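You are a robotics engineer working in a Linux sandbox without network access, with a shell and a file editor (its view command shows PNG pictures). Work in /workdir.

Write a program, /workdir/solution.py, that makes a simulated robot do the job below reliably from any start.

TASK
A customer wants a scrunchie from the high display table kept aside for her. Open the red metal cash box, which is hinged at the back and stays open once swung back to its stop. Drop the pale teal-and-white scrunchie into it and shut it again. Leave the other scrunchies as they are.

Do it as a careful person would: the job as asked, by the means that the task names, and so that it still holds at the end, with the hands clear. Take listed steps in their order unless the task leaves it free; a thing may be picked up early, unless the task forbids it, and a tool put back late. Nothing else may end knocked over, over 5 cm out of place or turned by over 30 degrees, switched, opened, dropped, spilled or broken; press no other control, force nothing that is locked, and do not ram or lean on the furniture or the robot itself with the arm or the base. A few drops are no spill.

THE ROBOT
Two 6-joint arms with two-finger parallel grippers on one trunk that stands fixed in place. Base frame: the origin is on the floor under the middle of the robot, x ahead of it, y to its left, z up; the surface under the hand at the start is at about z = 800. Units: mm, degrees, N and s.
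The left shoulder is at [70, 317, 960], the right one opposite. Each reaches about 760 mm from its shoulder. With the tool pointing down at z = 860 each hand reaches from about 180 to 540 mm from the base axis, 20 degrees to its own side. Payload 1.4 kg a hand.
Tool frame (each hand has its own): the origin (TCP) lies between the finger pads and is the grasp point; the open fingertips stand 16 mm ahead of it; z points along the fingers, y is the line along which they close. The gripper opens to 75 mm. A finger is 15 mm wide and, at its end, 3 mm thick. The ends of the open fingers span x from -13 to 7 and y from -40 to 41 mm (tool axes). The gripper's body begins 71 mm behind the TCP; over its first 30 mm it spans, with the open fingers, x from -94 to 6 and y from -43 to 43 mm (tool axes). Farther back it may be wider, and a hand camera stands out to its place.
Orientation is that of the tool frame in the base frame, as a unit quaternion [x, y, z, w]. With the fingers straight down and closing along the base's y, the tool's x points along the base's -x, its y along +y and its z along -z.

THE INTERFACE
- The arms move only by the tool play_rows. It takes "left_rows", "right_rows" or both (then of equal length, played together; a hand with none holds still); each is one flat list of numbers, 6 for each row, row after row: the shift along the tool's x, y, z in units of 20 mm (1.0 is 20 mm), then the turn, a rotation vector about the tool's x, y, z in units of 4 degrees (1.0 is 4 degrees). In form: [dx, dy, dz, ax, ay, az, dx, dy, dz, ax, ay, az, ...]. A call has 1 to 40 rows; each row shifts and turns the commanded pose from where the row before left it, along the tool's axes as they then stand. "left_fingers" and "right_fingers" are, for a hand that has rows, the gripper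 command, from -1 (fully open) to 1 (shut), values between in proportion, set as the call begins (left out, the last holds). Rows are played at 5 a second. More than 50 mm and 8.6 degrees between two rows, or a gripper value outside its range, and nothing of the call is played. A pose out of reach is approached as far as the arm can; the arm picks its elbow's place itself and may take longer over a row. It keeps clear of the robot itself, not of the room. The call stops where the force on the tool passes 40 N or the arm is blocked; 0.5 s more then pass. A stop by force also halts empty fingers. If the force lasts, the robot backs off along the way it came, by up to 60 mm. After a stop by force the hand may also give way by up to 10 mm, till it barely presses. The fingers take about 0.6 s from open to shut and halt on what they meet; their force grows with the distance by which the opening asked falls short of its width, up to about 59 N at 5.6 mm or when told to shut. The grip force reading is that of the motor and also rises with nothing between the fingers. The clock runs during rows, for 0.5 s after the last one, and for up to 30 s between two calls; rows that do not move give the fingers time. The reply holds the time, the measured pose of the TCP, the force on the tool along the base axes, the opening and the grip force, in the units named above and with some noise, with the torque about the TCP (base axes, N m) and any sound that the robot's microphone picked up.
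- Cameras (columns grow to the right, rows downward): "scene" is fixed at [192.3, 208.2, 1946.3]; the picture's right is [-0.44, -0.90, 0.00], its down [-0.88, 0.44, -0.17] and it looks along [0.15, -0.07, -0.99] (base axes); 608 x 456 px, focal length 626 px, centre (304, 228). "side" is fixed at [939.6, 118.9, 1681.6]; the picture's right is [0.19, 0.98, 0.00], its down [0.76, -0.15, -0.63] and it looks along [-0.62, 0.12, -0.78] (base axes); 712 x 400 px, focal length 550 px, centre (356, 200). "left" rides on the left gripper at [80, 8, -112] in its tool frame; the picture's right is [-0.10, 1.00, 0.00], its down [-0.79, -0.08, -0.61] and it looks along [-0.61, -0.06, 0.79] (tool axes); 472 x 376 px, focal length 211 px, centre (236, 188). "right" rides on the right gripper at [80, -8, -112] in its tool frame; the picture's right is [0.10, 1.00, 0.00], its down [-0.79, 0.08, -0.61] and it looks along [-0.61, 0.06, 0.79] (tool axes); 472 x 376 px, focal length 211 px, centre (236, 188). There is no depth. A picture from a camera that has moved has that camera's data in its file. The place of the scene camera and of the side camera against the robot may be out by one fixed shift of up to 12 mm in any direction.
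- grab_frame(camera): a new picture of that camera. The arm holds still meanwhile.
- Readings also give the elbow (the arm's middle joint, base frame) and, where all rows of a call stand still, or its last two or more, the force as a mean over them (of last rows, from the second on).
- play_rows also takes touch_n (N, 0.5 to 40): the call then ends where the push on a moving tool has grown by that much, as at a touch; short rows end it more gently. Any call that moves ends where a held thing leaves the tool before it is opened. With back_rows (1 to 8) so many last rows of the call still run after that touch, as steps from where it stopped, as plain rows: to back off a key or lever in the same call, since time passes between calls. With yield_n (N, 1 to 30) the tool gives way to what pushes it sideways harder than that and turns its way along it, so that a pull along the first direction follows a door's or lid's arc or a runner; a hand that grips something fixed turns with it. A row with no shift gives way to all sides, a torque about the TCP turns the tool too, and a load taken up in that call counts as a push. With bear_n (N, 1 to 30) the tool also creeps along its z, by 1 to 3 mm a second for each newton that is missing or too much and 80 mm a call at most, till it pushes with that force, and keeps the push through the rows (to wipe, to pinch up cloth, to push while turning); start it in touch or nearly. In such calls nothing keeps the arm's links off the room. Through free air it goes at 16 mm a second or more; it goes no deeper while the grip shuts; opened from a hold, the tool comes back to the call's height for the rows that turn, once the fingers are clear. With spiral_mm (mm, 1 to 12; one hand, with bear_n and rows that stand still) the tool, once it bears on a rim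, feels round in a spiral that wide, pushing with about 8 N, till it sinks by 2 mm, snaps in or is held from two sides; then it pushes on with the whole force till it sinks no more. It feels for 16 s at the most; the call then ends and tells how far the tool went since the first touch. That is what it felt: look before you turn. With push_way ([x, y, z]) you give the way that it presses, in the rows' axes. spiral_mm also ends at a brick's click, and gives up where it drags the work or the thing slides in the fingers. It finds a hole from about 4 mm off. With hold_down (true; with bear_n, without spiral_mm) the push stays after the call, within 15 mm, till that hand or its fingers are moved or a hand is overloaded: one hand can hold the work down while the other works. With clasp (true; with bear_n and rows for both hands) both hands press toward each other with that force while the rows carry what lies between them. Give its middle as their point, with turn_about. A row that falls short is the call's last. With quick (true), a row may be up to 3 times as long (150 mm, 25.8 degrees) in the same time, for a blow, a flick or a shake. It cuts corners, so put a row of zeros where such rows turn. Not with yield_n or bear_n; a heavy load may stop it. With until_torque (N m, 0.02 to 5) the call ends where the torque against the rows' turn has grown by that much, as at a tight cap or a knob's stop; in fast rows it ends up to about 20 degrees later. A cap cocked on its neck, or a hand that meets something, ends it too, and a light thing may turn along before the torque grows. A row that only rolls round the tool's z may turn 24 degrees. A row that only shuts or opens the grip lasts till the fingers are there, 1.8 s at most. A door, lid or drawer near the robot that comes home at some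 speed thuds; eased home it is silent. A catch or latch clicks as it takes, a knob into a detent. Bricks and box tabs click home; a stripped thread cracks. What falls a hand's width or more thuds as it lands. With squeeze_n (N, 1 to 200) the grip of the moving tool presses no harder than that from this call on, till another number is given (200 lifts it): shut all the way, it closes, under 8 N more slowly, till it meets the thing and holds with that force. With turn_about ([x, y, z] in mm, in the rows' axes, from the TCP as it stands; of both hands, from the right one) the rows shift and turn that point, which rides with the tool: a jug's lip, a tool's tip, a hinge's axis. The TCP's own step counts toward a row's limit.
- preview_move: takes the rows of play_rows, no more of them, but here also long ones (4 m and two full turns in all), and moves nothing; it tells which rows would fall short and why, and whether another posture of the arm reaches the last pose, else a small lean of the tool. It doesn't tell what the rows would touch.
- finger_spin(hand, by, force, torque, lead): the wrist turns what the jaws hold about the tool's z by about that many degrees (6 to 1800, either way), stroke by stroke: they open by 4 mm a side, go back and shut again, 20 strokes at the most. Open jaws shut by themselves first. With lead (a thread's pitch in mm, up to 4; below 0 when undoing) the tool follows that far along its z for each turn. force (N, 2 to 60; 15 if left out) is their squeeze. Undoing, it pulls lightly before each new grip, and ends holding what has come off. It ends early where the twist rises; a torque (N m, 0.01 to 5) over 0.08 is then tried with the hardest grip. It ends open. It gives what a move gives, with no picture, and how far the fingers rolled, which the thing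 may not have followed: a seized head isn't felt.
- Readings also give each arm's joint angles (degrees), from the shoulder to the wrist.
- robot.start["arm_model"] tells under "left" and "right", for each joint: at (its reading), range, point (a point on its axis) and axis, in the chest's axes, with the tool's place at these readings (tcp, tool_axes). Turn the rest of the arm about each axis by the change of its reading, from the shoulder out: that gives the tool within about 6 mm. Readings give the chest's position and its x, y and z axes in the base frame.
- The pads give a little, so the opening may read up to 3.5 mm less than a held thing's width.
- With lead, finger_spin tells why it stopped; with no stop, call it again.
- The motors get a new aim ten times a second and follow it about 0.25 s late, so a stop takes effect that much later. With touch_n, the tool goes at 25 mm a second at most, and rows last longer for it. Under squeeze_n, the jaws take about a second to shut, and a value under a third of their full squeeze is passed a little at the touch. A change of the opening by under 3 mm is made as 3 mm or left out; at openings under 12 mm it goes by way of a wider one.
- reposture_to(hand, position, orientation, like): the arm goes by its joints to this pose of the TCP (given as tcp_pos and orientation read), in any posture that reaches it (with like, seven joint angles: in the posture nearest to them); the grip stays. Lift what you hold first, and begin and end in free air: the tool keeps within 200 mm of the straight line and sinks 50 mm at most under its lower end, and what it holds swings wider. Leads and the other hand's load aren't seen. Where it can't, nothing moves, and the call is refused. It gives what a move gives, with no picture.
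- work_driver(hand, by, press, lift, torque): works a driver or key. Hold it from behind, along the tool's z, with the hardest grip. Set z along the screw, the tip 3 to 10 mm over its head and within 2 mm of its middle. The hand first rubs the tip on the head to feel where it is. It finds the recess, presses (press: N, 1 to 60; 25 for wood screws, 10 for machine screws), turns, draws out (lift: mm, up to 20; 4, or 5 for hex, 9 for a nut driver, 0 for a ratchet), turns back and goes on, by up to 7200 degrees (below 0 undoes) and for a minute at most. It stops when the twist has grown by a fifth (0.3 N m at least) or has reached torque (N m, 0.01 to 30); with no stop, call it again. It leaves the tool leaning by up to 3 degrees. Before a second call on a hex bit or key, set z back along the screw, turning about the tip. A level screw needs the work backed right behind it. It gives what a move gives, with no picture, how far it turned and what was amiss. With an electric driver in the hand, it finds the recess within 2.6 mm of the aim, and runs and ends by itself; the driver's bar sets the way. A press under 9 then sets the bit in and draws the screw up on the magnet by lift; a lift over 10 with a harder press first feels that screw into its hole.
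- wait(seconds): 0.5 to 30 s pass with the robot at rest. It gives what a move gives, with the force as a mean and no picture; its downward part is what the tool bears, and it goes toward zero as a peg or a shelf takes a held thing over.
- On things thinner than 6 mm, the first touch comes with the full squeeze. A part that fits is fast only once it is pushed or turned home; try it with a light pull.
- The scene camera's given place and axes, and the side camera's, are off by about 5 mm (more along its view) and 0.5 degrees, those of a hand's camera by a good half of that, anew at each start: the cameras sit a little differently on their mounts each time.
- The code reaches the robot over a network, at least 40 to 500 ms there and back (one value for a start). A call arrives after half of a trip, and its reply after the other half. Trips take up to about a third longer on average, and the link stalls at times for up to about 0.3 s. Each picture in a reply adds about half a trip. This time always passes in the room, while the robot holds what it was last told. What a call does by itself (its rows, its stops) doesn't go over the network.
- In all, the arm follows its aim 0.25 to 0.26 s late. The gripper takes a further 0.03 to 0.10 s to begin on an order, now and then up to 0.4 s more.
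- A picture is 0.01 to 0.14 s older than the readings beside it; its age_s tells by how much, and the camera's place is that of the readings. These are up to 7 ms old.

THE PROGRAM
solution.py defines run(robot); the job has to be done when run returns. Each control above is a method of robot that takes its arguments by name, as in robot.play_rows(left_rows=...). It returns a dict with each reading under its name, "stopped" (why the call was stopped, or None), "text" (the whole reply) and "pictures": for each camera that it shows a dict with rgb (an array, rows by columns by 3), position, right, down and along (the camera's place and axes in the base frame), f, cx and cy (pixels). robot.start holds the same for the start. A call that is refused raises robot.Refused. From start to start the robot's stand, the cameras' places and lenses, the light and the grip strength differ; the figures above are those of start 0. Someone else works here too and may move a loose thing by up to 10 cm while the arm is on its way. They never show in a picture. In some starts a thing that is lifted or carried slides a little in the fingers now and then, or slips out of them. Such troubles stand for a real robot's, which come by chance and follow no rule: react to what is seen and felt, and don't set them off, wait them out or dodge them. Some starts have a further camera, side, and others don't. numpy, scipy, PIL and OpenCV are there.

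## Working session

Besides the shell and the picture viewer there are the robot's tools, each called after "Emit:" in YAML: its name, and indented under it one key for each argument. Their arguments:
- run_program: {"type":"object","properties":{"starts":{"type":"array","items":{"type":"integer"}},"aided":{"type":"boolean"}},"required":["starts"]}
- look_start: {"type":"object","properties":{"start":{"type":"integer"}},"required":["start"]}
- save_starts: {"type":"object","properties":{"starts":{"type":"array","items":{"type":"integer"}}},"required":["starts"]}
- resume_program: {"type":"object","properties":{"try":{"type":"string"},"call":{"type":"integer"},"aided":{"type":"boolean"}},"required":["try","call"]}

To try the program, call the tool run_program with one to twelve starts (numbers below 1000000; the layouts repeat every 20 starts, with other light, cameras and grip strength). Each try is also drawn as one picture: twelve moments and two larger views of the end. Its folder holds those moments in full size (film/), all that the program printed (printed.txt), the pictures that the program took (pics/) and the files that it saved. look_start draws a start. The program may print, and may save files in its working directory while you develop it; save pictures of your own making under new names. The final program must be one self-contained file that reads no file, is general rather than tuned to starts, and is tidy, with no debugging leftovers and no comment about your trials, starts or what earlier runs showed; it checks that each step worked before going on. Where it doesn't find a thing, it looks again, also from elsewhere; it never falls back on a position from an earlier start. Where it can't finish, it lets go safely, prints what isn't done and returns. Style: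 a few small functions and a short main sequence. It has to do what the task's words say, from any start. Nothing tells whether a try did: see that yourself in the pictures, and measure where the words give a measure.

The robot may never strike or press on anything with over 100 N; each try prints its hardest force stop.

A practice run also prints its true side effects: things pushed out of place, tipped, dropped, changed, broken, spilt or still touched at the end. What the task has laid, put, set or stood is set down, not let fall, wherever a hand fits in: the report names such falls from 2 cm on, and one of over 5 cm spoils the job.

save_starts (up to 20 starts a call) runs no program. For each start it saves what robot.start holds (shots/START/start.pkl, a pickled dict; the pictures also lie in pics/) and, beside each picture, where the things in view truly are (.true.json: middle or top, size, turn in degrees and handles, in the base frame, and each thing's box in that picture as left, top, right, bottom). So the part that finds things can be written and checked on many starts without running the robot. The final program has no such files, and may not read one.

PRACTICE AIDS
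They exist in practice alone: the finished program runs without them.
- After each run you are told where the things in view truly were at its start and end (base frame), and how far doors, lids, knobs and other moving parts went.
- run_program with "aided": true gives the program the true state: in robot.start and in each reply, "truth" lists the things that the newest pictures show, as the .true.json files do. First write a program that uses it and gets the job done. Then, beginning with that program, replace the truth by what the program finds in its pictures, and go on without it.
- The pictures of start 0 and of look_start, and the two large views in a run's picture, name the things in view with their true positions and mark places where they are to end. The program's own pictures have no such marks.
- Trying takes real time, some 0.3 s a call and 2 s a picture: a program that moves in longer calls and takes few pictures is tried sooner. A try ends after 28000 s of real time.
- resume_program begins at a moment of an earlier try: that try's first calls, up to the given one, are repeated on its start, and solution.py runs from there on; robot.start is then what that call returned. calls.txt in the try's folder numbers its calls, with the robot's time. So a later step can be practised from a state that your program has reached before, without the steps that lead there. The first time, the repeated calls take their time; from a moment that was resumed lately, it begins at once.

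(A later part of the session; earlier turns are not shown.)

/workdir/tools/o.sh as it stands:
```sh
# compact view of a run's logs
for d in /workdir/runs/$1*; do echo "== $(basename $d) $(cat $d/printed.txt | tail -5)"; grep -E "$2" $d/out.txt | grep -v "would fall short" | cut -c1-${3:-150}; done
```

Emit:
run_program:
  starts: [1,4,5,6]
  aided: true

```text
start 1: the program ran to its end; ended at 65 s after 37 calls; force stops 0; side effects: float box was pushed out of place; picture: runs/024_start1/film.png
truly, at the start (base frame, mm): scrunchie middle [497.0, 473.0, 971.0], turned -10.0 degrees; cash box middle [457.0, 243.0, 826.0], turned -79.0 degrees; shoe riser middle [515.0, -407.0, 828.0], turned 100.0 degrees; sneaker middle [516.0, -412.0, 904.0], turned 94.0 degrees; zip pouch middle [503.0, -165.0, 857.0], turned 100.0 degrees; sneaker middle [656.0, -400.0, 848.0], turned 92.0 degrees; scrunchie middle [458.0, 502.0, 943.0], turned -110.0 degrees; scrunchie middle [489.0, 601.0, 943.0], turned -160.0 degrees; sweater on a hanger middle [156.0, 942.0, 941.0], turned 86.0 degrees; sweater on a hanger middle [111.0, 945.0, 941.0], turned 86.0 degrees; quilted handbag middle [484.0, 25.0, 880.0], turned 100.0 degrees; sweater on a hanger middle [65.0, 949.0, 941.0], turned 86.0 degrees; visor middle [689.0, -121.0, 836.0], turned 96.0 degrees; woven shoulder bag middle [436.0, 11.0, 1072.0], turned 100.0 degrees; pedestal tray middle [521.0, 534.0, 873.0], turned 100.0 degrees; scrunchie middle [526.0, 563.0, 971.0], turned -60.0 degrees
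truly, at the end (base frame, mm): scrunchie middle [497.0, 473.0, 971.0], turned -10.0 degrees; cash box middle [431.0, 287.0, 827.0], turned -74.0 degrees; cash box lid middle [429.0, 286.0, 876.0], turned to -0.0 degrees (shut 0.0, open 105.0); woven shoulder bag middle [436.0, 11.0, 1072.0], turned 100.0 degrees; scrunchie middle [458.0, 502.0, 943.0], turned -110.0 degrees; quilted handbag middle [484.0, 25.0, 880.0], turned 100.0 degrees; scrunchie middle [558.0, 469.0, 943.0], turned 100.0 degrees; zip pouch middle [503.0, -165.0, 857.0], turned 100.0 degrees; pedestal tray middle [521.0, 534.0, 873.0], turned 100.0 degrees; sneaker middle [516.0, -412.0, 904.0], turned 94.0 degrees; scrunchie middle [526.0, 563.0, 971.0], turned -60.0 degrees; shoe riser middle [515.0, -407.0, 828.0], turned 100.0 degrees; trucker cap middle [485.0, 47.0, 1292.0], turned 110.0 degrees; scrunchie middle [489.0, 601.0, 943.0], turned -160.0 degrees; scrunchie middle [585.0, 565.0, 943.0], turned 150.0 degrees; sunglasses middle [633.0, 490.0, 826.0], turned 82.0 degrees
truly, parts that move: cash box lid turns from 0 (shut) to 105 (open) degrees: -0 at the start, -0 to 0.1 on the way, -0 at the end

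start 4: the program ran to its end; ended at 68 s after 37 calls; force stops 0; side effects: none; picture: runs/024_start4/film.png
truly, at the start (base frame, mm): scrunchie middle [497.0, 473.0, 971.0], turned -10.0 degrees; cash box middle [457.0, 243.0, 826.0], turned -79.0 degrees; shoe riser middle [515.0, -407.0, 828.0], turned 100.0 degrees; sneaker middle [516.0, -412.0, 904.0], turned 94.0 degrees; zip pouch middle [503.0, -165.0, 857.0], turned 100.0 degrees; sneaker middle [656.0, -400.0, 848.0], turned 92.0 degrees; scrunchie middle [458.0, 502.0, 943.0], turned -110.0 degrees; scrunchie middle [489.0, 601.0, 943.0], turned -160.0 degrees; sweater on a hanger middle [156.0, 942.0, 941.0], turned 86.0 degrees; sweater on a hanger middle [111.0, 945.0, 941.0], turned 86.0 degrees; quilted handbag middle [484.0, 25.0, 880.0], turned 100.0 degrees; visor middle [689.0, -121.0, 836.0], turned 96.0 degrees; pedestal tray middle [521.0, 534.0, 873.0], turned 100.0 degrees; sweater on a hanger middle [65.0, 949.0, 941.0], turned 86.0 degrees; woven shoulder bag middle [436.0, 11.0, 1072.0], turned 100.0 degrees; scrunchie middle [526.0, 563.0, 971.0], turned -60.0 degrees
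truly, at the end (base frame, mm): scrunchie middle [497.0, 473.0, 971.0], turned -10.0 degrees; cash box middle [433.0, 285.0, 827.0], turned -74.0 degrees; cash box lid middle [431.0, 285.0, 876.0], turned to -0.0 degrees (shut 0.0, open 105.0); woven shoulder bag middle [436.0, 11.0, 1072.0], turned 100.0 degrees; scrunchie middle [458.0, 502.0, 943.0], turned -110.0 degrees; quilted handbag middle [484.0, 25.0, 880.0], turned 100.0 degrees; scrunchie middle [558.0, 469.0, 943.0], turned 100.0 degrees; zip pouch middle [503.0, -165.0, 857.0], turned 100.0 degrees; sneaker middle [516.0, -412.0, 904.0], turned 94.0 degrees; pedestal tray middle [521.0, 534.0, 873.0], turned 100.0 degrees; shoe riser middle [515.0, -407.0, 828.0], turned 100.0 degrees; scrunchie middle [526.0, 563.0, 971.0], turned -60.0 degrees; trucker cap middle [485.0, 47.0, 1292.0], turned 110.0 degrees; scrunchie middle [489.0, 601.0, 943.0], turned -160.0 degrees; scrunchie middle [585.0, 565.0, 943.0], turned 150.0 degrees; sunglasses middle [633.0, 490.0, 826.0], turned 82.0 degrees
truly, parts that move: cash box lid turns from 0 (shut) to 105 (open) degrees: -0 at the start, -0 to 0.1 on the way, -0 at the end

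start 5: the program ran to its end; ended at 68 s after 42 calls; force stops 1, the hardest at 40 N; side effects: none; picture: runs/024_start5/film.png
truly, at the start (base frame, mm): scrunchie middle [461.0, 438.0, 971.0], turned -10.0 degrees; cash box middle [422.0, 208.0, 826.0], turned -79.0 degrees; zip pouch middle [467.0, -201.0, 857.0], turned 100.0 degrees; shoe riser middle [479.0, -443.0, 828.0], turned 100.0 degrees; sneaker middle [480.0, -448.0, 904.0], turned 94.0 degrees; scrunchie middle [423.0, 467.0, 943.0], turned -110.0 degrees; scrunchie middle [454.0, 566.0, 943.0], turned -160.0 degrees; quilted handbag middle [449.0, -10.0, 880.0], turned 100.0 degrees; woven shoulder bag middle [401.0, -24.0, 1072.0], turned 100.0 degrees; pedestal tray middle [486.0, 498.0, 873.0], turned 100.0 degrees; scrunchie middle [491.0, 528.0, 971.0], turned -60.0 degrees; sneaker middle [620.0, -436.0, 848.0], turned 92.0 degrees; visor middle [654.0, -157.0, 836.0], turned 96.0 degrees; sweater on a hanger middle [121.0, 907.0, 941.0], turned 86.0 degrees; scrunchie middle [523.0, 434.0, 943.0], turned 100.0 degrees; sweater on a hanger middle [75.0, 910.0, 941.0], turned 86.0 degrees
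truly, at the end (base frame, mm): scrunchie middle [461.0, 438.0, 971.0], turned -10.0 degrees; cash box middle [397.0, 250.0, 826.0], turned -59.0 degrees; quilted handbag middle [449.0, -10.0, 880.0], turned 100.0 degrees; cash box lid middle [395.0, 249.0, 876.0], turned to -0.0 degrees (shut 0.0, open 105.0); woven shoulder bag middle [401.0, -24.0, 1072.0], turned 98.0 degrees; scrunchie middle [423.0, 467.0, 943.0], turned -110.0 degrees; scrunchie middle [523.0, 434.0, 943.0], turned 100.0 degrees; zip pouch middle [467.0, -201.0, 857.0], turned 100.0 degrees; pedestal tray middle [486.0, 498.0, 873.0], turned 100.0 degrees; scrunchie middle [491.0, 528.0, 971.0], turned -60.0 degrees; trucker cap middle [450.0, 12.0, 1292.0], turned 110.0 degrees; scrunchie middle [454.0, 566.0, 943.0], turned -160.0 degrees; visor middle [654.0, -157.0, 836.0], turned 96.0 degrees; scrunchie middle [550.0, 530.0, 943.0], turned 150.0 degrees; sunglasses middle [598.0, 454.0, 826.0], turned 82.0 degrees; folded silk scarf middle [783.0, 49.0, 744.0], turned 100.0 degrees
truly, parts that move: cash box lid turns from 0 (shut) to 105 (open) degrees: -0 at the start, -0 to 0.2 on the way, -0 at the end

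start 6: the program ran to its end; ended at 81 s after 52 calls; force stops 0; side effects: woven bag tipped; woven bag was pushed out of place; picture: runs/024_start6/film.png
truly, at the start (base frame, mm): scrunchie middle [426.0, 403.0, 971.0], turned -10.0 degrees; cash box middle [386.0, 172.0, 826.0], turned -79.0 degrees; zip pouch middle [432.0, -236.0, 857.0], turned 100.0 degrees; shoe riser middle [444.0, -478.0, 828.0], turned 100.0 degrees; sneaker middle [445.0, -483.0, 904.0], turned 94.0 degrees; scrunchie middle [387.0, 432.0, 943.0], turned -110.0 degrees; scrunchie middle [418.0, 531.0, 943.0], turned -160.0 degrees; quilted handbag middle [414.0, -46.0, 880.0], turned 100.0 degrees; woven shoulder bag middle [365.0, -59.0, 1072.0], turned 100.0 degrees; pedestal tray middle [451.0, 463.0, 873.0], turned 100.0 degrees; scrunchie middle [456.0, 492.0, 971.0], turned -60.0 degrees; visor middle [618.0, -192.0, 836.0], turned 96.0 degrees; sneaker middle [585.0, -471.0, 848.0], turned 92.0 degrees; sweater on a hanger middle [85.0, 871.0, 941.0], turned 86.0 degrees; scrunchie middle [488.0, 398.0, 943.0], turned 100.0 degrees; scrunchie middle [514.0, 495.0, 943.0], turned 150.0 degrees
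truly, at the end (base frame, mm): scrunchie middle [426.0, 403.0, 971.0], turned -10.0 degrees; cash box middle [384.0, 182.0, 827.0], turned -73.0 degrees; cash box lid middle [382.0, 182.0, 876.0], turned to -0.0 degrees (shut 0.0, open 105.0); woven shoulder bag middle [462.0, -19.0, 981.0], turned 111.0 degrees; zip pouch middle [432.0, -236.0, 857.0], turned 100.0 degrees; quilted handbag middle [415.0, -44.0, 880.0], turned 100.0 degrees; scrunchie middle [387.0, 432.0, 943.0], turned -110.0 degrees; scrunchie middle [488.0, 398.0, 943.0], turned 100.0 degrees; sneaker middle [445.0, -483.0, 904.0], turned 94.0 degrees; shoe riser middle [444.0, -478.0, 828.0], turned 100.0 degrees; pedestal tray middle [451.0, 463.0, 873.0], turned 100.0 degrees; trucker cap middle [414.0, -24.0, 1292.0], turned 110.0 degrees; scrunchie middle [456.0, 492.0, 971.0], turned -60.0 degrees; scrunchie middle [418.0, 531.0, 943.0], turned -160.0 degrees; scrunchie middle [514.0, 495.0, 943.0], turned 150.0 degrees; visor middle [618.0, -192.0, 836.0], turned 96.0 degrees
truly, parts that move: cash box lid turns from 0 (shut) to 105 (open) degrees: -0 at the start, -0 to 13.2 on the way, -0 at the end
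```

```bash
cd /workdir; sh tools/o.sh 024 '^(pinch|swing|open|pitch|down|grip|lift|laid|in box|stow|shut|low|out|press|end|foot|top)|!|scr left' 125; for d in runs/024*; do grep pull $d/out.txt | tail -2; done
```

```text
== 024_start1 
pinch 69.8 [-89.5  -1.7  52.4]
foot 0.3231376
open False
== 024_start4 
pinch 69.8 [-88.7  -0.9  51.9]
foot 0.395443
open False
== 024_start5 
pinch 69.7 [-87.8  -0.2  52.8]
  ! 25 stopped in row 3 (right hand): the force on the tool passed its limit at 40 N (the readings are from
  ! 30 the right forearm leant on something, up to 16 N
  ! 30 stopped in row 4 (left hand): the held thing left the tool; the commanded pose is now the measured o
  ! 32 right hand OOR: row 6 (row 6: the arm would meet the other arm; short by 6.0 mm and 1.0 degrees)
  ! 33 left hand OOR: row 1 (row 1: the arm would meet the other arm; short by 6.0 mm and 1.0 degrees)
  ! 35 left hand OOR: row 1 (row 1: the arm would meet the other arm; short by 11.0 mm and 0.0 degrees)
open False
== 024_start6 
pinch 69.6 [-87.2   1.2  54.1]
foot 1.0
foot 1.0
  ! 32 heard: click
  ! 32 stopped in row 4 (left hand): the held thing left the tool; the commanded pose is now the measured o
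foot 0.9276333
foot 1.0
foot 1.0
swing 76 70  l [122.2  -3.1 219.1] F[-0.8 -0.1  0.6] w0.0 box [ 0.9 10.2  1. ] 6.0 0 lid -0.0
open False
pull 8 4.8  l [-101.8   17.6   74.3] F[ 17.6  10.5 -22.3] w69.8 r [-78.9 -59.6  21.8] F[-22.  -10.9  13.5] w0.0 box [-11.6  42.3  16. ] 11.0 7 lid 0.1
pull 9 5.2  l [-102.4   18.9   79.7] F[ 18.4  12.7 -24. ] w69.8 r [-77.6 -57.   24.9] F[-24.9 -12.1  15.3] w0.0 box [-13.   46.6  19. ] 12.0 8 lid 0.1
pull 8 4.0  l [-99.   16.2  73.6] F[ 20.6   9.6 -22.9] w69.4 r [-76.6 -62.7  20.4] F[-22.7 -10.4  14.1] w0.0 box [-6.3 40.  10. ] 10.0 5 lid 0.1
pull 9 5.0  l [-99.   17.2  78.8] F[ 21.4  12.4 -23.4] w69.4 r [-74.8 -60.3  24. ] F[-25.7 -11.4  15.2] w0.0 box [-7.5 44.3 14. ] 12.0 6 lid 0.1
pull 10 4.2  l [-104.2   16.7   74.1] F[  9.6   7.1 -14.4] w69.7 r [-88.  -59.1  10. ] F[-15.3  -5.7   9.3] w0.0 box [-15.5  46.8  15. ] 16.0 7 lid 0.2
pull 11 16.7  l [-110.8   -3.1   90.7] F[ 0.1  3.  -0.2] w0.0 r [-86.9 -58.7   9.8] F[-1.6 -0.3  1.3] w0.0 box [-16.4  46.9   7. ] 19.0 5 lid -0.0
pull 4 7.2  l [-90.6   8.6  65.3] F[ 11.3   1.7 -12.8] w69.8 r [-83.9 -73.2   2.1] F[-15.3  -3.2   8.1] w0.0 box [ 3.3 20.8  1. ] 7.0 0 lid 4.5
pull 5 10.1  l [-88.    6.8  75.6] F[ 9.5  1.6 -8. ] w69.8 r [-78.7 -75.5  -0. ] F[-14.8  -4.4   8.2] w0.0 box [ 3.7 22.7  1. ] 9.0 0 lid 8.2
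```

```bash
cd /workdir; sh tools/o.sh 024 '^(stem|pull|slide|pushed)|right|! 3' 140 | sed 's/w69.[0-9] //; s/w0.0 //'
```

```text
== 024_start1 
pushed [-89.6   0.   52.2]
  fit7 box right 0.63 [1.2] sh 0.57 lid -0.2/-0.0 err [ 7.1  4.6 -1.8 -2.1]
stem  l [-93.1  -1.8  49.4] F[-6.2 -0.1  2.2] r [-84.8 -89.5   9.1] F[-7.2 -6.3  2.6] box [0.2 1.  1. ] 0.0 0 lid 0.0
pull 0 0.0  l [-92.5  -0.9  49.4] F[ 2.2 -0.3 -4.8] r [-83.6 -87.3   8.9] F[-8.5 -6.9  4. ] box [1.5 2.8 1. ] 0.0 0 lid 0.0
pull 1 0.2  l [-92.8  -0.8  49.6] F[  6.   -0.3 -10.3] r [-83.1 -85.6   8.7] F[-9.5 -6.7  4.3] box [1.6 3.8 1. ] 0.0 0 lid 0.0
pull 2 1.6  l [-95.    1.9  51.1] F[  9.1  -1.2 -12. ] r [-83.5 -80.9   9.2] F[-10.9  -7.1   5.6] box [-0.7  8.2  1. ] 1.0 0 lid 
pull 3 2.7  l [-97.6   5.8  53.7] F[  9.4   1.1 -15.6] r [-84.5 -75.1  10.4] F[-11.9  -8.5   7.7] box [-2.9 13.6  2. ] 2.0 1 lid 
pull 4 3.1  l [-100.     9.4   56.9] F[ 11.5   4.1 -17.5] r [-84.8 -70.4  12.1] F[-15.3  -7.8   9. ] box [-6.  20.2  4. ] 4.0 2 l
pull 5 3.5  l [-100.5   11.9   60.4] F[ 13.9   5.  -19.5] r [-83.2 -68.   14.1] F[-16.9  -8.7   9.4] box [-7.  26.4  7. ] 5.0 3 l
pull 6 4.3  l [-101.1   14.1   64.9] F[ 13.5   8.7 -20.8] r [-81.9 -64.6  16.1] F[-17.6  -8.6  11.2] box [-8.2 31.6 10. ] 7.0 4 l
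pull 7 4.3  l [-101.7   16.    69.3] F[ 16.9   8.2 -21.7] r [-80.2 -62.5  18.8] F[-20.   -9.7  12.5] box [-9.4 36.9 13. ] 9.0 5 l
pull 8 4.8  l [-101.8   17.6   74.3] F[ 17.6  10.5 -22.3] r [-78.9 -59.6  21.8] F[-22.  -10.9  13.5] box [-11.6  42.3  16. ] 11.0
pull 9 5.2  l [-102.4   18.9   79.7] F[ 18.4  12.7 -24. ] r [-77.6 -57.   24.9] F[-24.9 -12.1  15.3] box [-13.   46.6  19. ] 12.0
== 024_start4 
pushed [-88.8   0.8  51.6]
  fit7 box right 0.65 [1.3] sh 0.66 lid -0.5/-0.0 err [ 3.1  7.  -2.1  0.3]
stem  l [-92.2  -0.5  49. ] F[-3.6  1.   0.8] r [-86.6 -90.    6.4] F[-9.5 -8.3  2.2] box [1.2 0.8 1. ] 0.0 0 lid -0.0
pull 0 0.3  l [-91.8  -0.1  49.3] F[ 1.4  0.5 -5.2] r [-85.  -88.9   6.2] F[-9.9 -7.   3.2] box [1.6 2.7 1. ] 0.0 0 lid 0.0
pull 1 0.3  l [-92.    0.6  49.6] F[ 6.9 -0.7 -9.9] r [-84.  -86.9   6.3] F[-9.9 -7.   5.4] box [2.  4.7 1. ] 1.0 0 lid 0.1
pull 2 1.5  l [-94.2   4.3  51.1] F[  9.6  -0.2 -12.5] r [-84.4 -81.9   6.8] F[-8.6 -4.4  5. ] box [-0.  10.2  1. ] 1.0 0 lid 0.1
pull 3 5.8  l [-96.1  10.4  56.9] F[  7.9   0.5 -12. ] r [-84.2 -74.3  10.2] F[-12.1  -4.4   6.5] box [-0.4 18.4  1. ] 2.0 0 lid 
pull 4 1.1  l [-97.3  11.2  58. ] F[ 12.1   4.9 -16.2] r [-83.5 -72.2  10.7] F[-15.   -6.7   7.9] box [-1.8 21.8  1. ] 4.0 0 lid 
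pull 5 2.9  l [-98.5  12.4  61. ] F[ 12.9   4.7 -18.8] r [-81.9 -69.9  12.6] F[-15.7  -7.    9.6] box [-3.9 26.3  2. ] 5.0 1 lid 
pull 6 3.9  l [-98.8  14.   65. ] F[ 15.6   7.5 -20.1] r [-80.3 -67.5  14.9] F[-18.   -8.4  11.5] box [-4.  31.4  5. ] 7.0 2 lid 
pull 7 4.4  l [-98.9  15.4  69.5] F[ 18.    8.  -22.9] r [-78.3 -65.   17.6] F[-20.9 -10.   12.6] box [-5.1 35.7  7. ] 8.0 3 lid 
pull 8 4.0  l [-99.   16.2  73.6] F[ 20.6   9.6 -22.9] r [-76.6 -62.7  20.4] F[-22.7 -10.4  14.1] box [-6.3 40.  10. ] 10.0 5 lid
pull 9 5.0  l [-99.   17.2  78.8] F[ 21.4  12.4 -23.4] r [-74.8 -60.3  24. ] F[-25.7 -11.4  15.2] box [-7.5 44.3 14. ] 12.0 6 lid
== 024_start5 
pushed [-87.9   0.8  52.4]
  fit7 box right 0.63 [1.1] sh 0.49 lid 0.2/-0.0 err [ 5.5  6.1 -2.5 -0.1]
stem  l [-86.7   2.1  49.7] F[-0.   4.1  0.3] r [-90.2 -86.6   9.5] F[-11.   -9.2   6.3] box [6.2 5.9 1. ] 1.0 0 lid -0.0
pull 0 0.4  l [-86.6   3.4  50.2] F[ 6.8  3.5 -6.1] r [-88.5 -84.5   8.9] F[-11.8  -9.5   6.2] box [6.6 7.9 1. ] 1.0 0 lid 0.0
pull 1 0.5  l [-87.    5.7  50.7] F[  9.9   2.5 -10.7] r [-87.6 -80.8   8.6] F[-11.2  -8.7   7.5] box [ 6.4 12.   1. ] 2.0 0 lid 
pull 2 0.5  l [-90.5   8.9  51.1] F[ 10.1   4.  -13.5] r [-88.3 -76.1   8. ] F[-11.1  -5.    6.5] box [ 2.6 18.8  1. ] 4.0 0 lid 
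pull 3 2.2  l [-92.6  12.4  53.4] F[ 12.7   2.9 -16.9] r [-88.4 -71.9   8.6] F[-14.9  -7.8   9.3] box [ 0.6 24.3  2. ] 5.0 1 lid 
pull 4 3.7  l [-94.2  15.1  57.2] F[ 14.7   5.6 -18. ] r [-88.1 -68.1  10.3] F[-17.   -8.5  10.1] box [-1.4 29.8  5. ] 6.0 2 lid 
pull 5 3.8  l [-95.   17.1  61.2] F[ 14.8   7.3 -19.5] r [-87.1 -64.4  12.3] F[-19.2  -8.9  11.8] box [-2.4 35.1  8. ] 7.0 3 lid 
  ! 25 stopped in row 3 (right hand): the force on the tool passed its limit at 40 N (the readings are from
pull 6 4.7  l [-97.6  15.2  65.9] F[-4.1  3.5 -4.2] r [-88.6 -64.    9.4] F[ 0.1  0.5 -0.2] box [-7.3 36.   9. ] 11.0 5 lid 0.1
pull 7 0.0  l [-98.5  13.9  65.9] F[ 3.7  6.8 -8.5] r [-88.1 -64.9   8.8] F[-4.  -2.9  2.9] box [-8.3 36.2  9. ] 12.0 5 lid 0.1
pull 8 1.4  l [-100.8   13.3   67.4] F[  5.6   4.8 -11.2] r [-88.9 -65.3   8.5] F[-8.4 -4.8  5.5] box [-11.3  36.8  10. ] 13.0 5 
pull 9 2.3  l [-102.7   14.3   69.7] F[  7.5   5.2 -13.1] r [-89.2 -63.7   9.1] F[-14.5  -6.1   7. ] box [-13.7  40.3  12. ] 14.0
pull 10 4.2  l [-104.2   16.7   74.1] F[  9.6   7.1 -14.4] r [-88.  -59.1  10. ] F[-15.3  -5.7   9.3] box [-15.5  46.8  15. ] 16.
  ! 30 the right forearm leant on something, up to 16 N
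  ! 30 stopped in row 4 (left hand): the held thing left the tool; the commanded pose is now the measured o
pull 11 16.7  l [-110.8   -3.1   90.7] F[ 0.1  3.  -0.2] r [-86.9 -58.7   9.8] F[-1.6 -0.3  1.3] w0.0 box [-16.4  46.9   7. ] 19.0 5 li
  ! 32 right hand OOR: row 6 (row 6: the arm would meet the other arm; short by 6.0 mm and 1.0 degrees)
  ! 33 left hand OOR: row 1 (row 1: the arm would meet the other arm; short by 6.0 mm and 1.0 degrees)
  ! 35 left hand OOR: row 1 (row 1: the arm would meet the other arm; short by 11.0 mm and 0.0 degrees)
== 024_start6 
pushed [-87.4   0.1  54.2]
  fit7 box right 0.60 [1.2] sh 0.57 lid -0.1/-0.0 err [ 3.9 -0.8 -1.1  0.8]
stem  l [-85.    2.9  50.7] F[-1.5  1.2  1. ] r [-90.2 -85.5   7.6] F[-8.9 -3.8  4.6] box [6.9 3.7 1. ] 1.0 0 lid -0.0
pull 0 0.6  l [-85.7   1.9  51.3] F[ 3.5 -0.4 -5.7] r [-90.3 -84.1   4.5] F[-9.  -3.   3.7] box [7.9 3.5 1. ] 1.0 0 lid 0.0
pull 1 0.6  l [-86.2   3.3  51.9] F[  6.6  -2.1 -12.8] r [-89.2 -81.8   3.2] F[-9.7 -3.7  4.9] box [7.5 6.6 1. ] 2.0 0 lid 0.1
pull 2 2.5  l [-88.2   6.8  54.4] F[  9.1  -0.1 -13.9] r [-88.  -76.6   3.2] F[-11.5  -2.5   7.2] box [ 4.8 13.3  2. ] 4.0 1 lid 
pull 3 3.5  l [-89.5   8.2  57.9] F[ 10.2  -0.1 -14.6] r [-86.4 -73.9   3.8] F[-12.3  -3.1   7.3] box [ 3.7 17.6  3. ] 5.0 2 lid 
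pull 4 7.2  l [-90.6   8.6  65.3] F[ 11.3   1.7 -12.8] r [-83.9 -73.2   2.1] F[-15.3  -3.2   8.1] box [ 3.3 20.8  1. ] 7.0 0 lid 
pull 5 10.1  l [-88.    6.8  75.6] F[ 9.5  1.6 -8. ] r [-78.7 -75.5  -0. ] F[-14.8  -4.4   8.2] box [ 3.7 22.7  1. ] 9.0 0 lid 8.
slide [ -8.9 -24.8] [ -9.9 -37.8]  l [-89.1  -3.6  87.5] F[ 2.1 -1.8 -6.1] box [ 4.9 22.7  1. ] 10.0 0 lid 12.3
slide [ -2.8 -16.1] [ -3.2 -24.4]  l [-88.9  -0.3  89.7] F[ 2.8  3.5 -3.7] box [-0.3 16.8  1. ] 5.0 0 lid 13.2
  ! 32 heard: click
  ! 32 stopped in row 4 (left hand): the held thing left the tool; the commanded pose is now the measured o
slide [7.  1.6] [ 6.6 -6.7]  l [-84.5   0.8  95.6] F[ 1.  -0.7  0.1] box [ 0.9 10.2  1. ] 6.0 0 lid -0.0
slide [ 0.8 -7.4] [  0.3 -15.7]  l [-84.4   1.1  95.7] F[-0.7 -4.1  1. ] box [ 0.9 10.2  1. ] 6.0 0 lid -0.0
```

```bash
cd /workdir; cat mk.sh; wc -l src/*.py; cat src/a_see.py
```

```text
cd /workdir/src; cat a_see.py b_move.py c_job.py z_dev.py > ../solution.py; python3 -c "import ast;ast.parse(open('../solution.py').read())"
  321 src/a_see.py
  102 src/b_move.py
  383 src/c_job.py
  204 src/c_job_v1.py
  207 src/c_job_v2.py
   19 src/x_exp.py
   46 src/z_dev.py
 1282 total
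"""Open the red cash box, put the teal scrunchie into it and shut it again.

Lengths are in mm, angles in degrees and poses are 4 x 4 matrices. The box's own frame has its
origin under its middle, x toward the hinge, y to the left and z up.
"""
import copy

import cv2
import numpy as np
from numpy.linalg import inv, norm
from scipy.spatial import ConvexHull
from scipy.spatial.transform import Rotation


# ---------------------------------------------------------------- geometry

def pose(shift=(0, 0, 0), turn=(0, 0, 0)):
    matrix = np.eye(4)
    matrix[:3, :3] = cv2.Rodrigues(np.radians(np.array(turn, float)))[0]
    matrix[:3, 3] = shift
    return matrix


def apply(matrix, points):
    return np.asarray(points, float) @ matrix[:3, :3].T + matrix[:3, 3]


def turn_of(matrix):
    return Rotation.from_matrix(matrix[:3, :3]).as_rotvec(degrees=True)


def hand_pose(place, heading, pitch, roll=0, point=(0, 0, 0)):
    """The pose that puts a point of the tool at a place, pointing `pitch` below the horizon."""
    return (pose(place, (0, 0, heading)) @ pose(turn=(0, 90 + pitch, 0))
            @ pose(turn=(0, 0, roll)) @ pose(-np.array(point)))


class Solid:
    """A convex shape, given by its corners."""

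    def __init__(self, corners):
        hull = ConvexHull(corners)
        self.planes = hull.equations
        pairs = [(f, g, np.delete(hull.simplices[f], k)) for f, others in enumerate(hull.neighbors)
                 for k, g in enumerate(others) if f < g]
        self.faces = np.array([(f, g) for f, g, _ in pairs])
        self.ends = hull.points[[ends for _, _, ends in pairs]]

    def hit(self, eye, rays):
        """Which of the rays from the eye meet the shape."""
        slope = rays @ self.planes[:, :3].T + 1e-12
        reach = -(self.planes @ np.append(eye, 1)) / slope
        return np.where(slope < 0, reach, 0).max(-1) < np.where(slope > 0, reach, np.inf).min(-1)

    def outline(self, eye, step):
        """Points on the outline as seen from the eye, each with the way out of the shape."""
        facing = (self.planes @ np.append(eye, 1) > 0)[self.faces]
        points, outs = [], []
        for edge in np.flatnonzero(facing[:, 0] != facing[:, 1]):
            a, b = self.ends[edge]
            count = int(norm(b - a) / step + 0.7)
            out = np.cross(a - eye, b - a)
            out *= np.sign(out @ self.planes[self.faces[edge], :3].sum(0)) / norm(out)
            points += [a + (b - a) * (k + 0.5) / count for k in range(count)]
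            outs += [out] * count
        return np.reshape(points, (-1, 3)), np.reshape(outs, (-1, 3))


def shell(*levels):
    """A shape from level rectangles with cut corners: (height, half depth, half width, cut)."""
    return Solid([(sx * (depth - cx), sy * (width - cy), z) for z, depth, width, cut in levels
                  for sx in (-1, 1) for sy in (-1, 1) for cx, cy in ((cut, 0), (0, cut))])


def fingers(opening):
    """Tip and root of both fingers, in the tool frame."""
    waist = [(-26.5, 0, -14.5), (8, 0, -14.5), (8, 6.3, -14.5)]
    tip = [(-1.7, 0, 15.6), (-9.7, 0, 9.3), (-20.9, 0, -5.8), (8, 0, 15), (8, 0.9, 14.5), (8, 3.7, 0)]
    root = [(-41.2, 0, -37.5), (-51, 0, -53.2), (8, 0, -53.2), (8, 22.5, -53.2)]
    return [Solid((np.array(waist + piece) + (0, opening / 2, 0)) * (1, side, 1))
            for side in (1, -1) for piece in (tip, root)]


BODY = shell((0, 75.7, 115.8, 1.3), (53, 83.2, 125, 5.4))
LID = shell((53, 83.2, 125, 5.4), (76, 81.8, 122.9, 6), (81.4, 73.4, 110.4, 4))
LIP = Solid([(x, y, z) for x in (-89, -82) for y in (-35, 35) for z in (57, 65)])
HINGE = np.array([84.5, 0, 54])
LID_STOP = 105
SCRUNCHIE = Solid([(r * np.cos(a), r * np.sin(a), z) for a in np.arange(20) * np.pi / 10
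                   for r, z in ((34, -14), (44, -5), (44, 5), (34, 14))])
PALM = Solid([(x, y, z) for x in (-94, 16) for y in (-62, 62) for z in (-100, -53)])
CAMERA = Solid([(x, y, z) for x in (-80, 105) for y in (-34, 34) for z in (-170, -95)])
TABLE = 800


# ---------------------------------------------------------------- what is known

class Belief:
    """Best values and joint spread of where the things are and how far the robot's data are off."""

    SPREAD = {"box": (300, 300, 4, 40), "lid": (1,), "scrunchie": (300, 300, 100), "ruffle": (2,),
              "scene": (8, 8, 10, 0.5, 0.5, 0.5), "side": (8, 8, 10, 0.5, 0.5, 0.5),
              **{hand + part: spread for hand in ("left", "right") for part, spread in (
                  ("", (3, 3, 3, 0.3, 0.3, 0.3)), (" arm", (4, 4, 4, 1.2, 1.2, 1.2)),
                  (" wrist", (3, 3, 3, 2.5, 2.5, 2.5)))}}

    def __init__(self):
        ends = np.cumsum([len(spread) for spread in self.SPREAD.values()])
        self.index = {name: np.arange(end - len(spread), end)
                      for (name, spread), end in zip(self.SPREAD.items(), ends)}
        self.values = np.zeros(ends[-1])
        self.cov = np.diag(np.concatenate(list(self.SPREAD.values())) ** 2.0)

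    def __getitem__(self, name):
        return self.values[self.index[name]]

    def __setitem__(self, name, value):
        self.values[self.index[name]] = value

    def copy(self):
        twin = copy.copy(self)
        twin.values, twin.cov = self.values.copy(), self.cov.copy()
        return twin

    def loosen(self, name, spread):
        self.cov[self.index[name], self.index[name]] += np.square(spread)

    def reset(self, name, value, spread):
        self[name] = value
        self.cov[self.index[name], :] = self.cov[:, self.index[name]] = 0
        self.loosen(name, spread)

    def fitted(self, prior, misfit, names, scale):
        """Robust Gauss-Newton steps from here that weigh `misfit` (pixels) against the prior."""
        result, firmness = self.copy(), inv(prior.cov)
        for _ in range(3):
            error = misfit(result)
            slopes = np.zeros((len(error), len(self.values)))
            for i in np.concatenate([self.index[name] for name in names]):
                result.values[i] += 0.01
                slopes[:, i] = (misfit(result) - error) / 0.01
                result.values[i] -= 0.01
            weights = min(1, 40 / len(error)) / (scale ** 2 + error ** 2)
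            result.cov = inv(firmness + slopes.T * weights @ slopes)
            result.values -= result.cov @ (slopes.T @ (weights * error)
                                           + firmness @ (result.values - prior.values))
        return result

    def box(self):
        x, y, z, heading = self["box"]
        return pose((x, y, TABLE + z), (0, 0, heading))

    def lid(self, angle=None):
        angle = self["lid"][0] if angle is None else angle
        return self.box() @ pose(HINGE, (0, angle, 0)) @ pose(-HINGE)

    def scrunchie(self):
        return pose(self["scrunchie"]) @ np.diag([1 + self["ruffle"][0] / 100] * 3 + [1])

    def errors(self, hand):
        """The two poses between which a read tool pose is put to give the true one."""
        arm, wrist, middle = self[hand + " arm"], self[hand + " wrist"], np.array([380, 200, 900])
        return pose(middle + arm[:3], arm[3:]) @ pose(-middle), pose(wrist[:3], wrist[3:])

    def true(self, hand, read):
        arm, wrist = self.errors(hand)
        return arm @ read @ wrist

    def read(self, hand, true):
        arm, wrist = self.errors(hand)
        return inv(arm) @ true @ inv(wrist)


# ---------------------------------------------------------------- seeing

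def redness(rgb):
    r, g, b = np.moveaxis(np.log(rgb + 12), -1, 0)
    return np.clip((r - g - abs(g - b) - 0.1) / 0.5, 0, 1)


def tealness(rgb):
    r, g, b = np.moveaxis(np.log(rgb + 25), -1, 0)
    return np.clip((g - r) / 0.1, 0, 1) * np.clip((g - b + 0.07) / 0.06, 0, 1) * (rgb[..., 1] > 45)


def paleness(rgb):
    r, g, b = np.moveaxis(np.log(rgb + 25), -1, 0)
    return np.clip((np.minimum(g, b) - r + 0.42) / 0.35, 0, 1) * np.clip((rgb[..., 1] - 30) / 40, 0, 1)


def darkness(rgb):
    return np.clip(5 - np.log(rgb.max(-1) + 25), 0, 1)


def camera_pose(picture):
    matrix = pose(picture["position"])
    axes = np.transpose([picture[axis] for axis in ("right", "down", "along")])
    matrix[:3, :3] = Rotation.from_matrix(axes).as_matrix()
    return matrix


class View:
    """A picture, and how things would show in it for a given belief."""

    def __init__(self, name, picture, arm=None, other=None):
        self.name, self.rgb = name, picture["rgb"].astype(np.float32)
        self.focal, self.centre = picture["f"], np.array([picture["cx"], picture["cy"]]) - 0.5
        self.read, self.arm = camera_pose(picture), arm
        self.unknowns, self.gripper = [name], []
        if arm:
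            self.unknowns += [name + " arm", name + " wrist"]
            self.gripper = [(solid, self.tool) for solid in fingers(arm.width) + [PALM]]
        if other:
            self.gripper += [(solid, lambda belief: belief.true(other.side, other.read))
                             for solid in fingers(other.width) + [PALM, CAMERA]]

    def tool(self, belief):
        return belief.true(self.name, self.read @ inv(self.arm.mount))

    def camera(self, belief):
        given = self.tool(belief) @ self.arm.mount if self.arm else self.read
        return given @ pose(belief[self.name][:3], belief[self.name][3:])

    def pixels(self, belief, frame, points):
        seen = apply(inv(self.camera(belief)) @ frame(belief), points)
        return self.centre + self.focal * seen[:, :2] / np.maximum(seen[:, 2:], 1)

    def shade(self, belief, frame, points, colour):
        """How much of a colour shows at these points, from 0 to 1."""
        at = self.pixels(belief, frame, points).astype(np.float32)
        return colour(cv2.remap(self.rgb, at[None], None, cv2.INTER_LINEAR)).mean()

    def covered(self, belief, parts, pixels):
        rays = np.insert((pixels - self.centre) / self.focal, 2, 1, axis=-1)
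        hit = np.zeros(pixels.shape[:-1], bool)
        for solid, frame in parts:
            eye = inv(frame(belief)) @ self.camera(belief)
            hit |= solid.hit(eye[:3, 3], rays @ eye[:3, :3].T)
        return hit

    def outline(self, belief, parts, blockers):
        """For each part, the points of the common outline that are in plain view, with normals."""
        found = []
        for part in parts:
            solid, frame = part
            eye = (inv(frame(belief)) @ self.camera(belief))[:3, 3]
            points, outs = solid.outline(eye, max(2, 3 * norm(eye) / self.focal))
            at = self.pixels(belief, frame, points)
            normals = self.pixels(belief, frame, points + outs * 0.1) - at
            normals /= norm(normals, axis=1)[:, None] + 1e-9
            keep = np.all((at > 5) & (at < np.array(self.rgb.shape[1::-1]) - 6), axis=1)
            others = [other for other in parts if other is not part] + blockers
            for margin, hiders in ((3, others), (0.3, others), (-3, blockers)):
                keep &= ~self.covered(belief, hiders, at + margin * normals)
            found.append((frame, points[keep], normals[keep]))
        return found

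    def edges(self, colour, at, normals, reach):
        """Where the colour ends along each normal, in pixels from `at`; NaN where it does not."""
        steps = np.arange(-reach - 3, reach + 3.1, 0.5)
        grid = (at[:, None] + steps[:, None] * normals[:, None]).astype(np.float32)
        line = cv2.remap(self.rgb, grid, None, cv2.INTER_LINEAR, borderMode=cv2.BORDER_REPLICATE)
        shade = colour(line)
        drop = (shade[:, :-12] + shade[:, 2:-10] - shade[:, 10:-2] - shade[:, 12:]) / 2
        best = drop.argmax(1)
        window = line[np.arange(len(at))[:, None], best[:, None] + np.arange(13)]
        inside, outside = window[:, :3].mean(1)[:, None], window[:, 10:].mean(1)[:, None]
        share = (((window[:, 2:11] - outside) * (inside - outside)).sum(2)
                 / (((inside - outside) ** 2).sum(2) + 1e-6))
        offset = steps[best + 2] - 0.25 + np.clip(share, 0, 1).sum(1) / 2
        return np.where(drop.max(1) > 0.3, offset, np.nan)

    def search(self, belief, parts, colour, reach):
        """Slides the parts' shadow over the picture; gives the best score (0 to 1) and shift."""
        cell = 4
        shade = cv2.resize(colour(self.rgb), None, fx=1 / cell, fy=1 / cell,
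                           interpolation=cv2.INTER_AREA) * 2 - 1
        grid = np.moveaxis(np.indices(shade.shape)[::-1], 0, -1) * cell + (cell - 1) / 2
        shade[self.covered(belief, self.gripper, grid)] = 0
        shadow = self.covered(belief, parts, grid).astype(np.float32)
        border = cv2.dilate(shadow, np.ones((5, 5))) - shadow
        if not shadow.any() or not border.any():
            return 0, np.zeros(2)
        pad = int(reach / cell)
        scores = cv2.matchTemplate(np.pad(shade, pad),
                                   shadow / shadow.sum() - border / border.sum(), cv2.TM_CCORR)
        _, score, _, where = cv2.minMaxLoc(scores)
        return score / 2, (np.array(where) - pad) * cell

    def fit(self, prior, parts, colour, names, shift=(0, 0), reaches=(12, 7, 4, 3), grain=0.6):
        """Lays the parts' outline on the colour's edges; gives the belief and the share that fits."""
        blockers = [part for part in self.gripper if part not in parts]
        belief, share = prior, 0
        for reach in reaches:
            outline = self.outline(belief, parts, blockers)
            normals = np.concatenate([n for _, _, n in outline])

            def place(guess):
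                return np.concatenate([self.pixels(guess, frame, p) for frame, p, _ in outline])

            if len(normals) < 12:
                return prior, 0
            at = place(belief) + shift
            offsets = self.edges(colour, at, normals, reach)
            good = np.isfinite(offsets)
            if good.sum() < 10:
                return prior, 0

            def misfit(guess):
                return (((place(guess) - at) * normals).sum(1) - offsets)[good]

            if np.any(shift):
                belief = belief.fitted(prior, lambda guess: (place(guess) - at).ravel(),
                                       names + self.unknowns, 5)
            belief = belief.fitted(prior, misfit, names + self.unknowns, max(grain, reach / 5))
            share, shift = np.sum(abs(misfit(belief)) < 2.5 * grain) / len(good), (0, 0)
        return belief, share


BOX_PARTS = [(BODY, Belief.box), (LID, Belief.lid), (LIP, Belief.lid)]
SCRUNCHIE_PARTS = [(SCRUNCHIE, Belief.scrunchie)]
```

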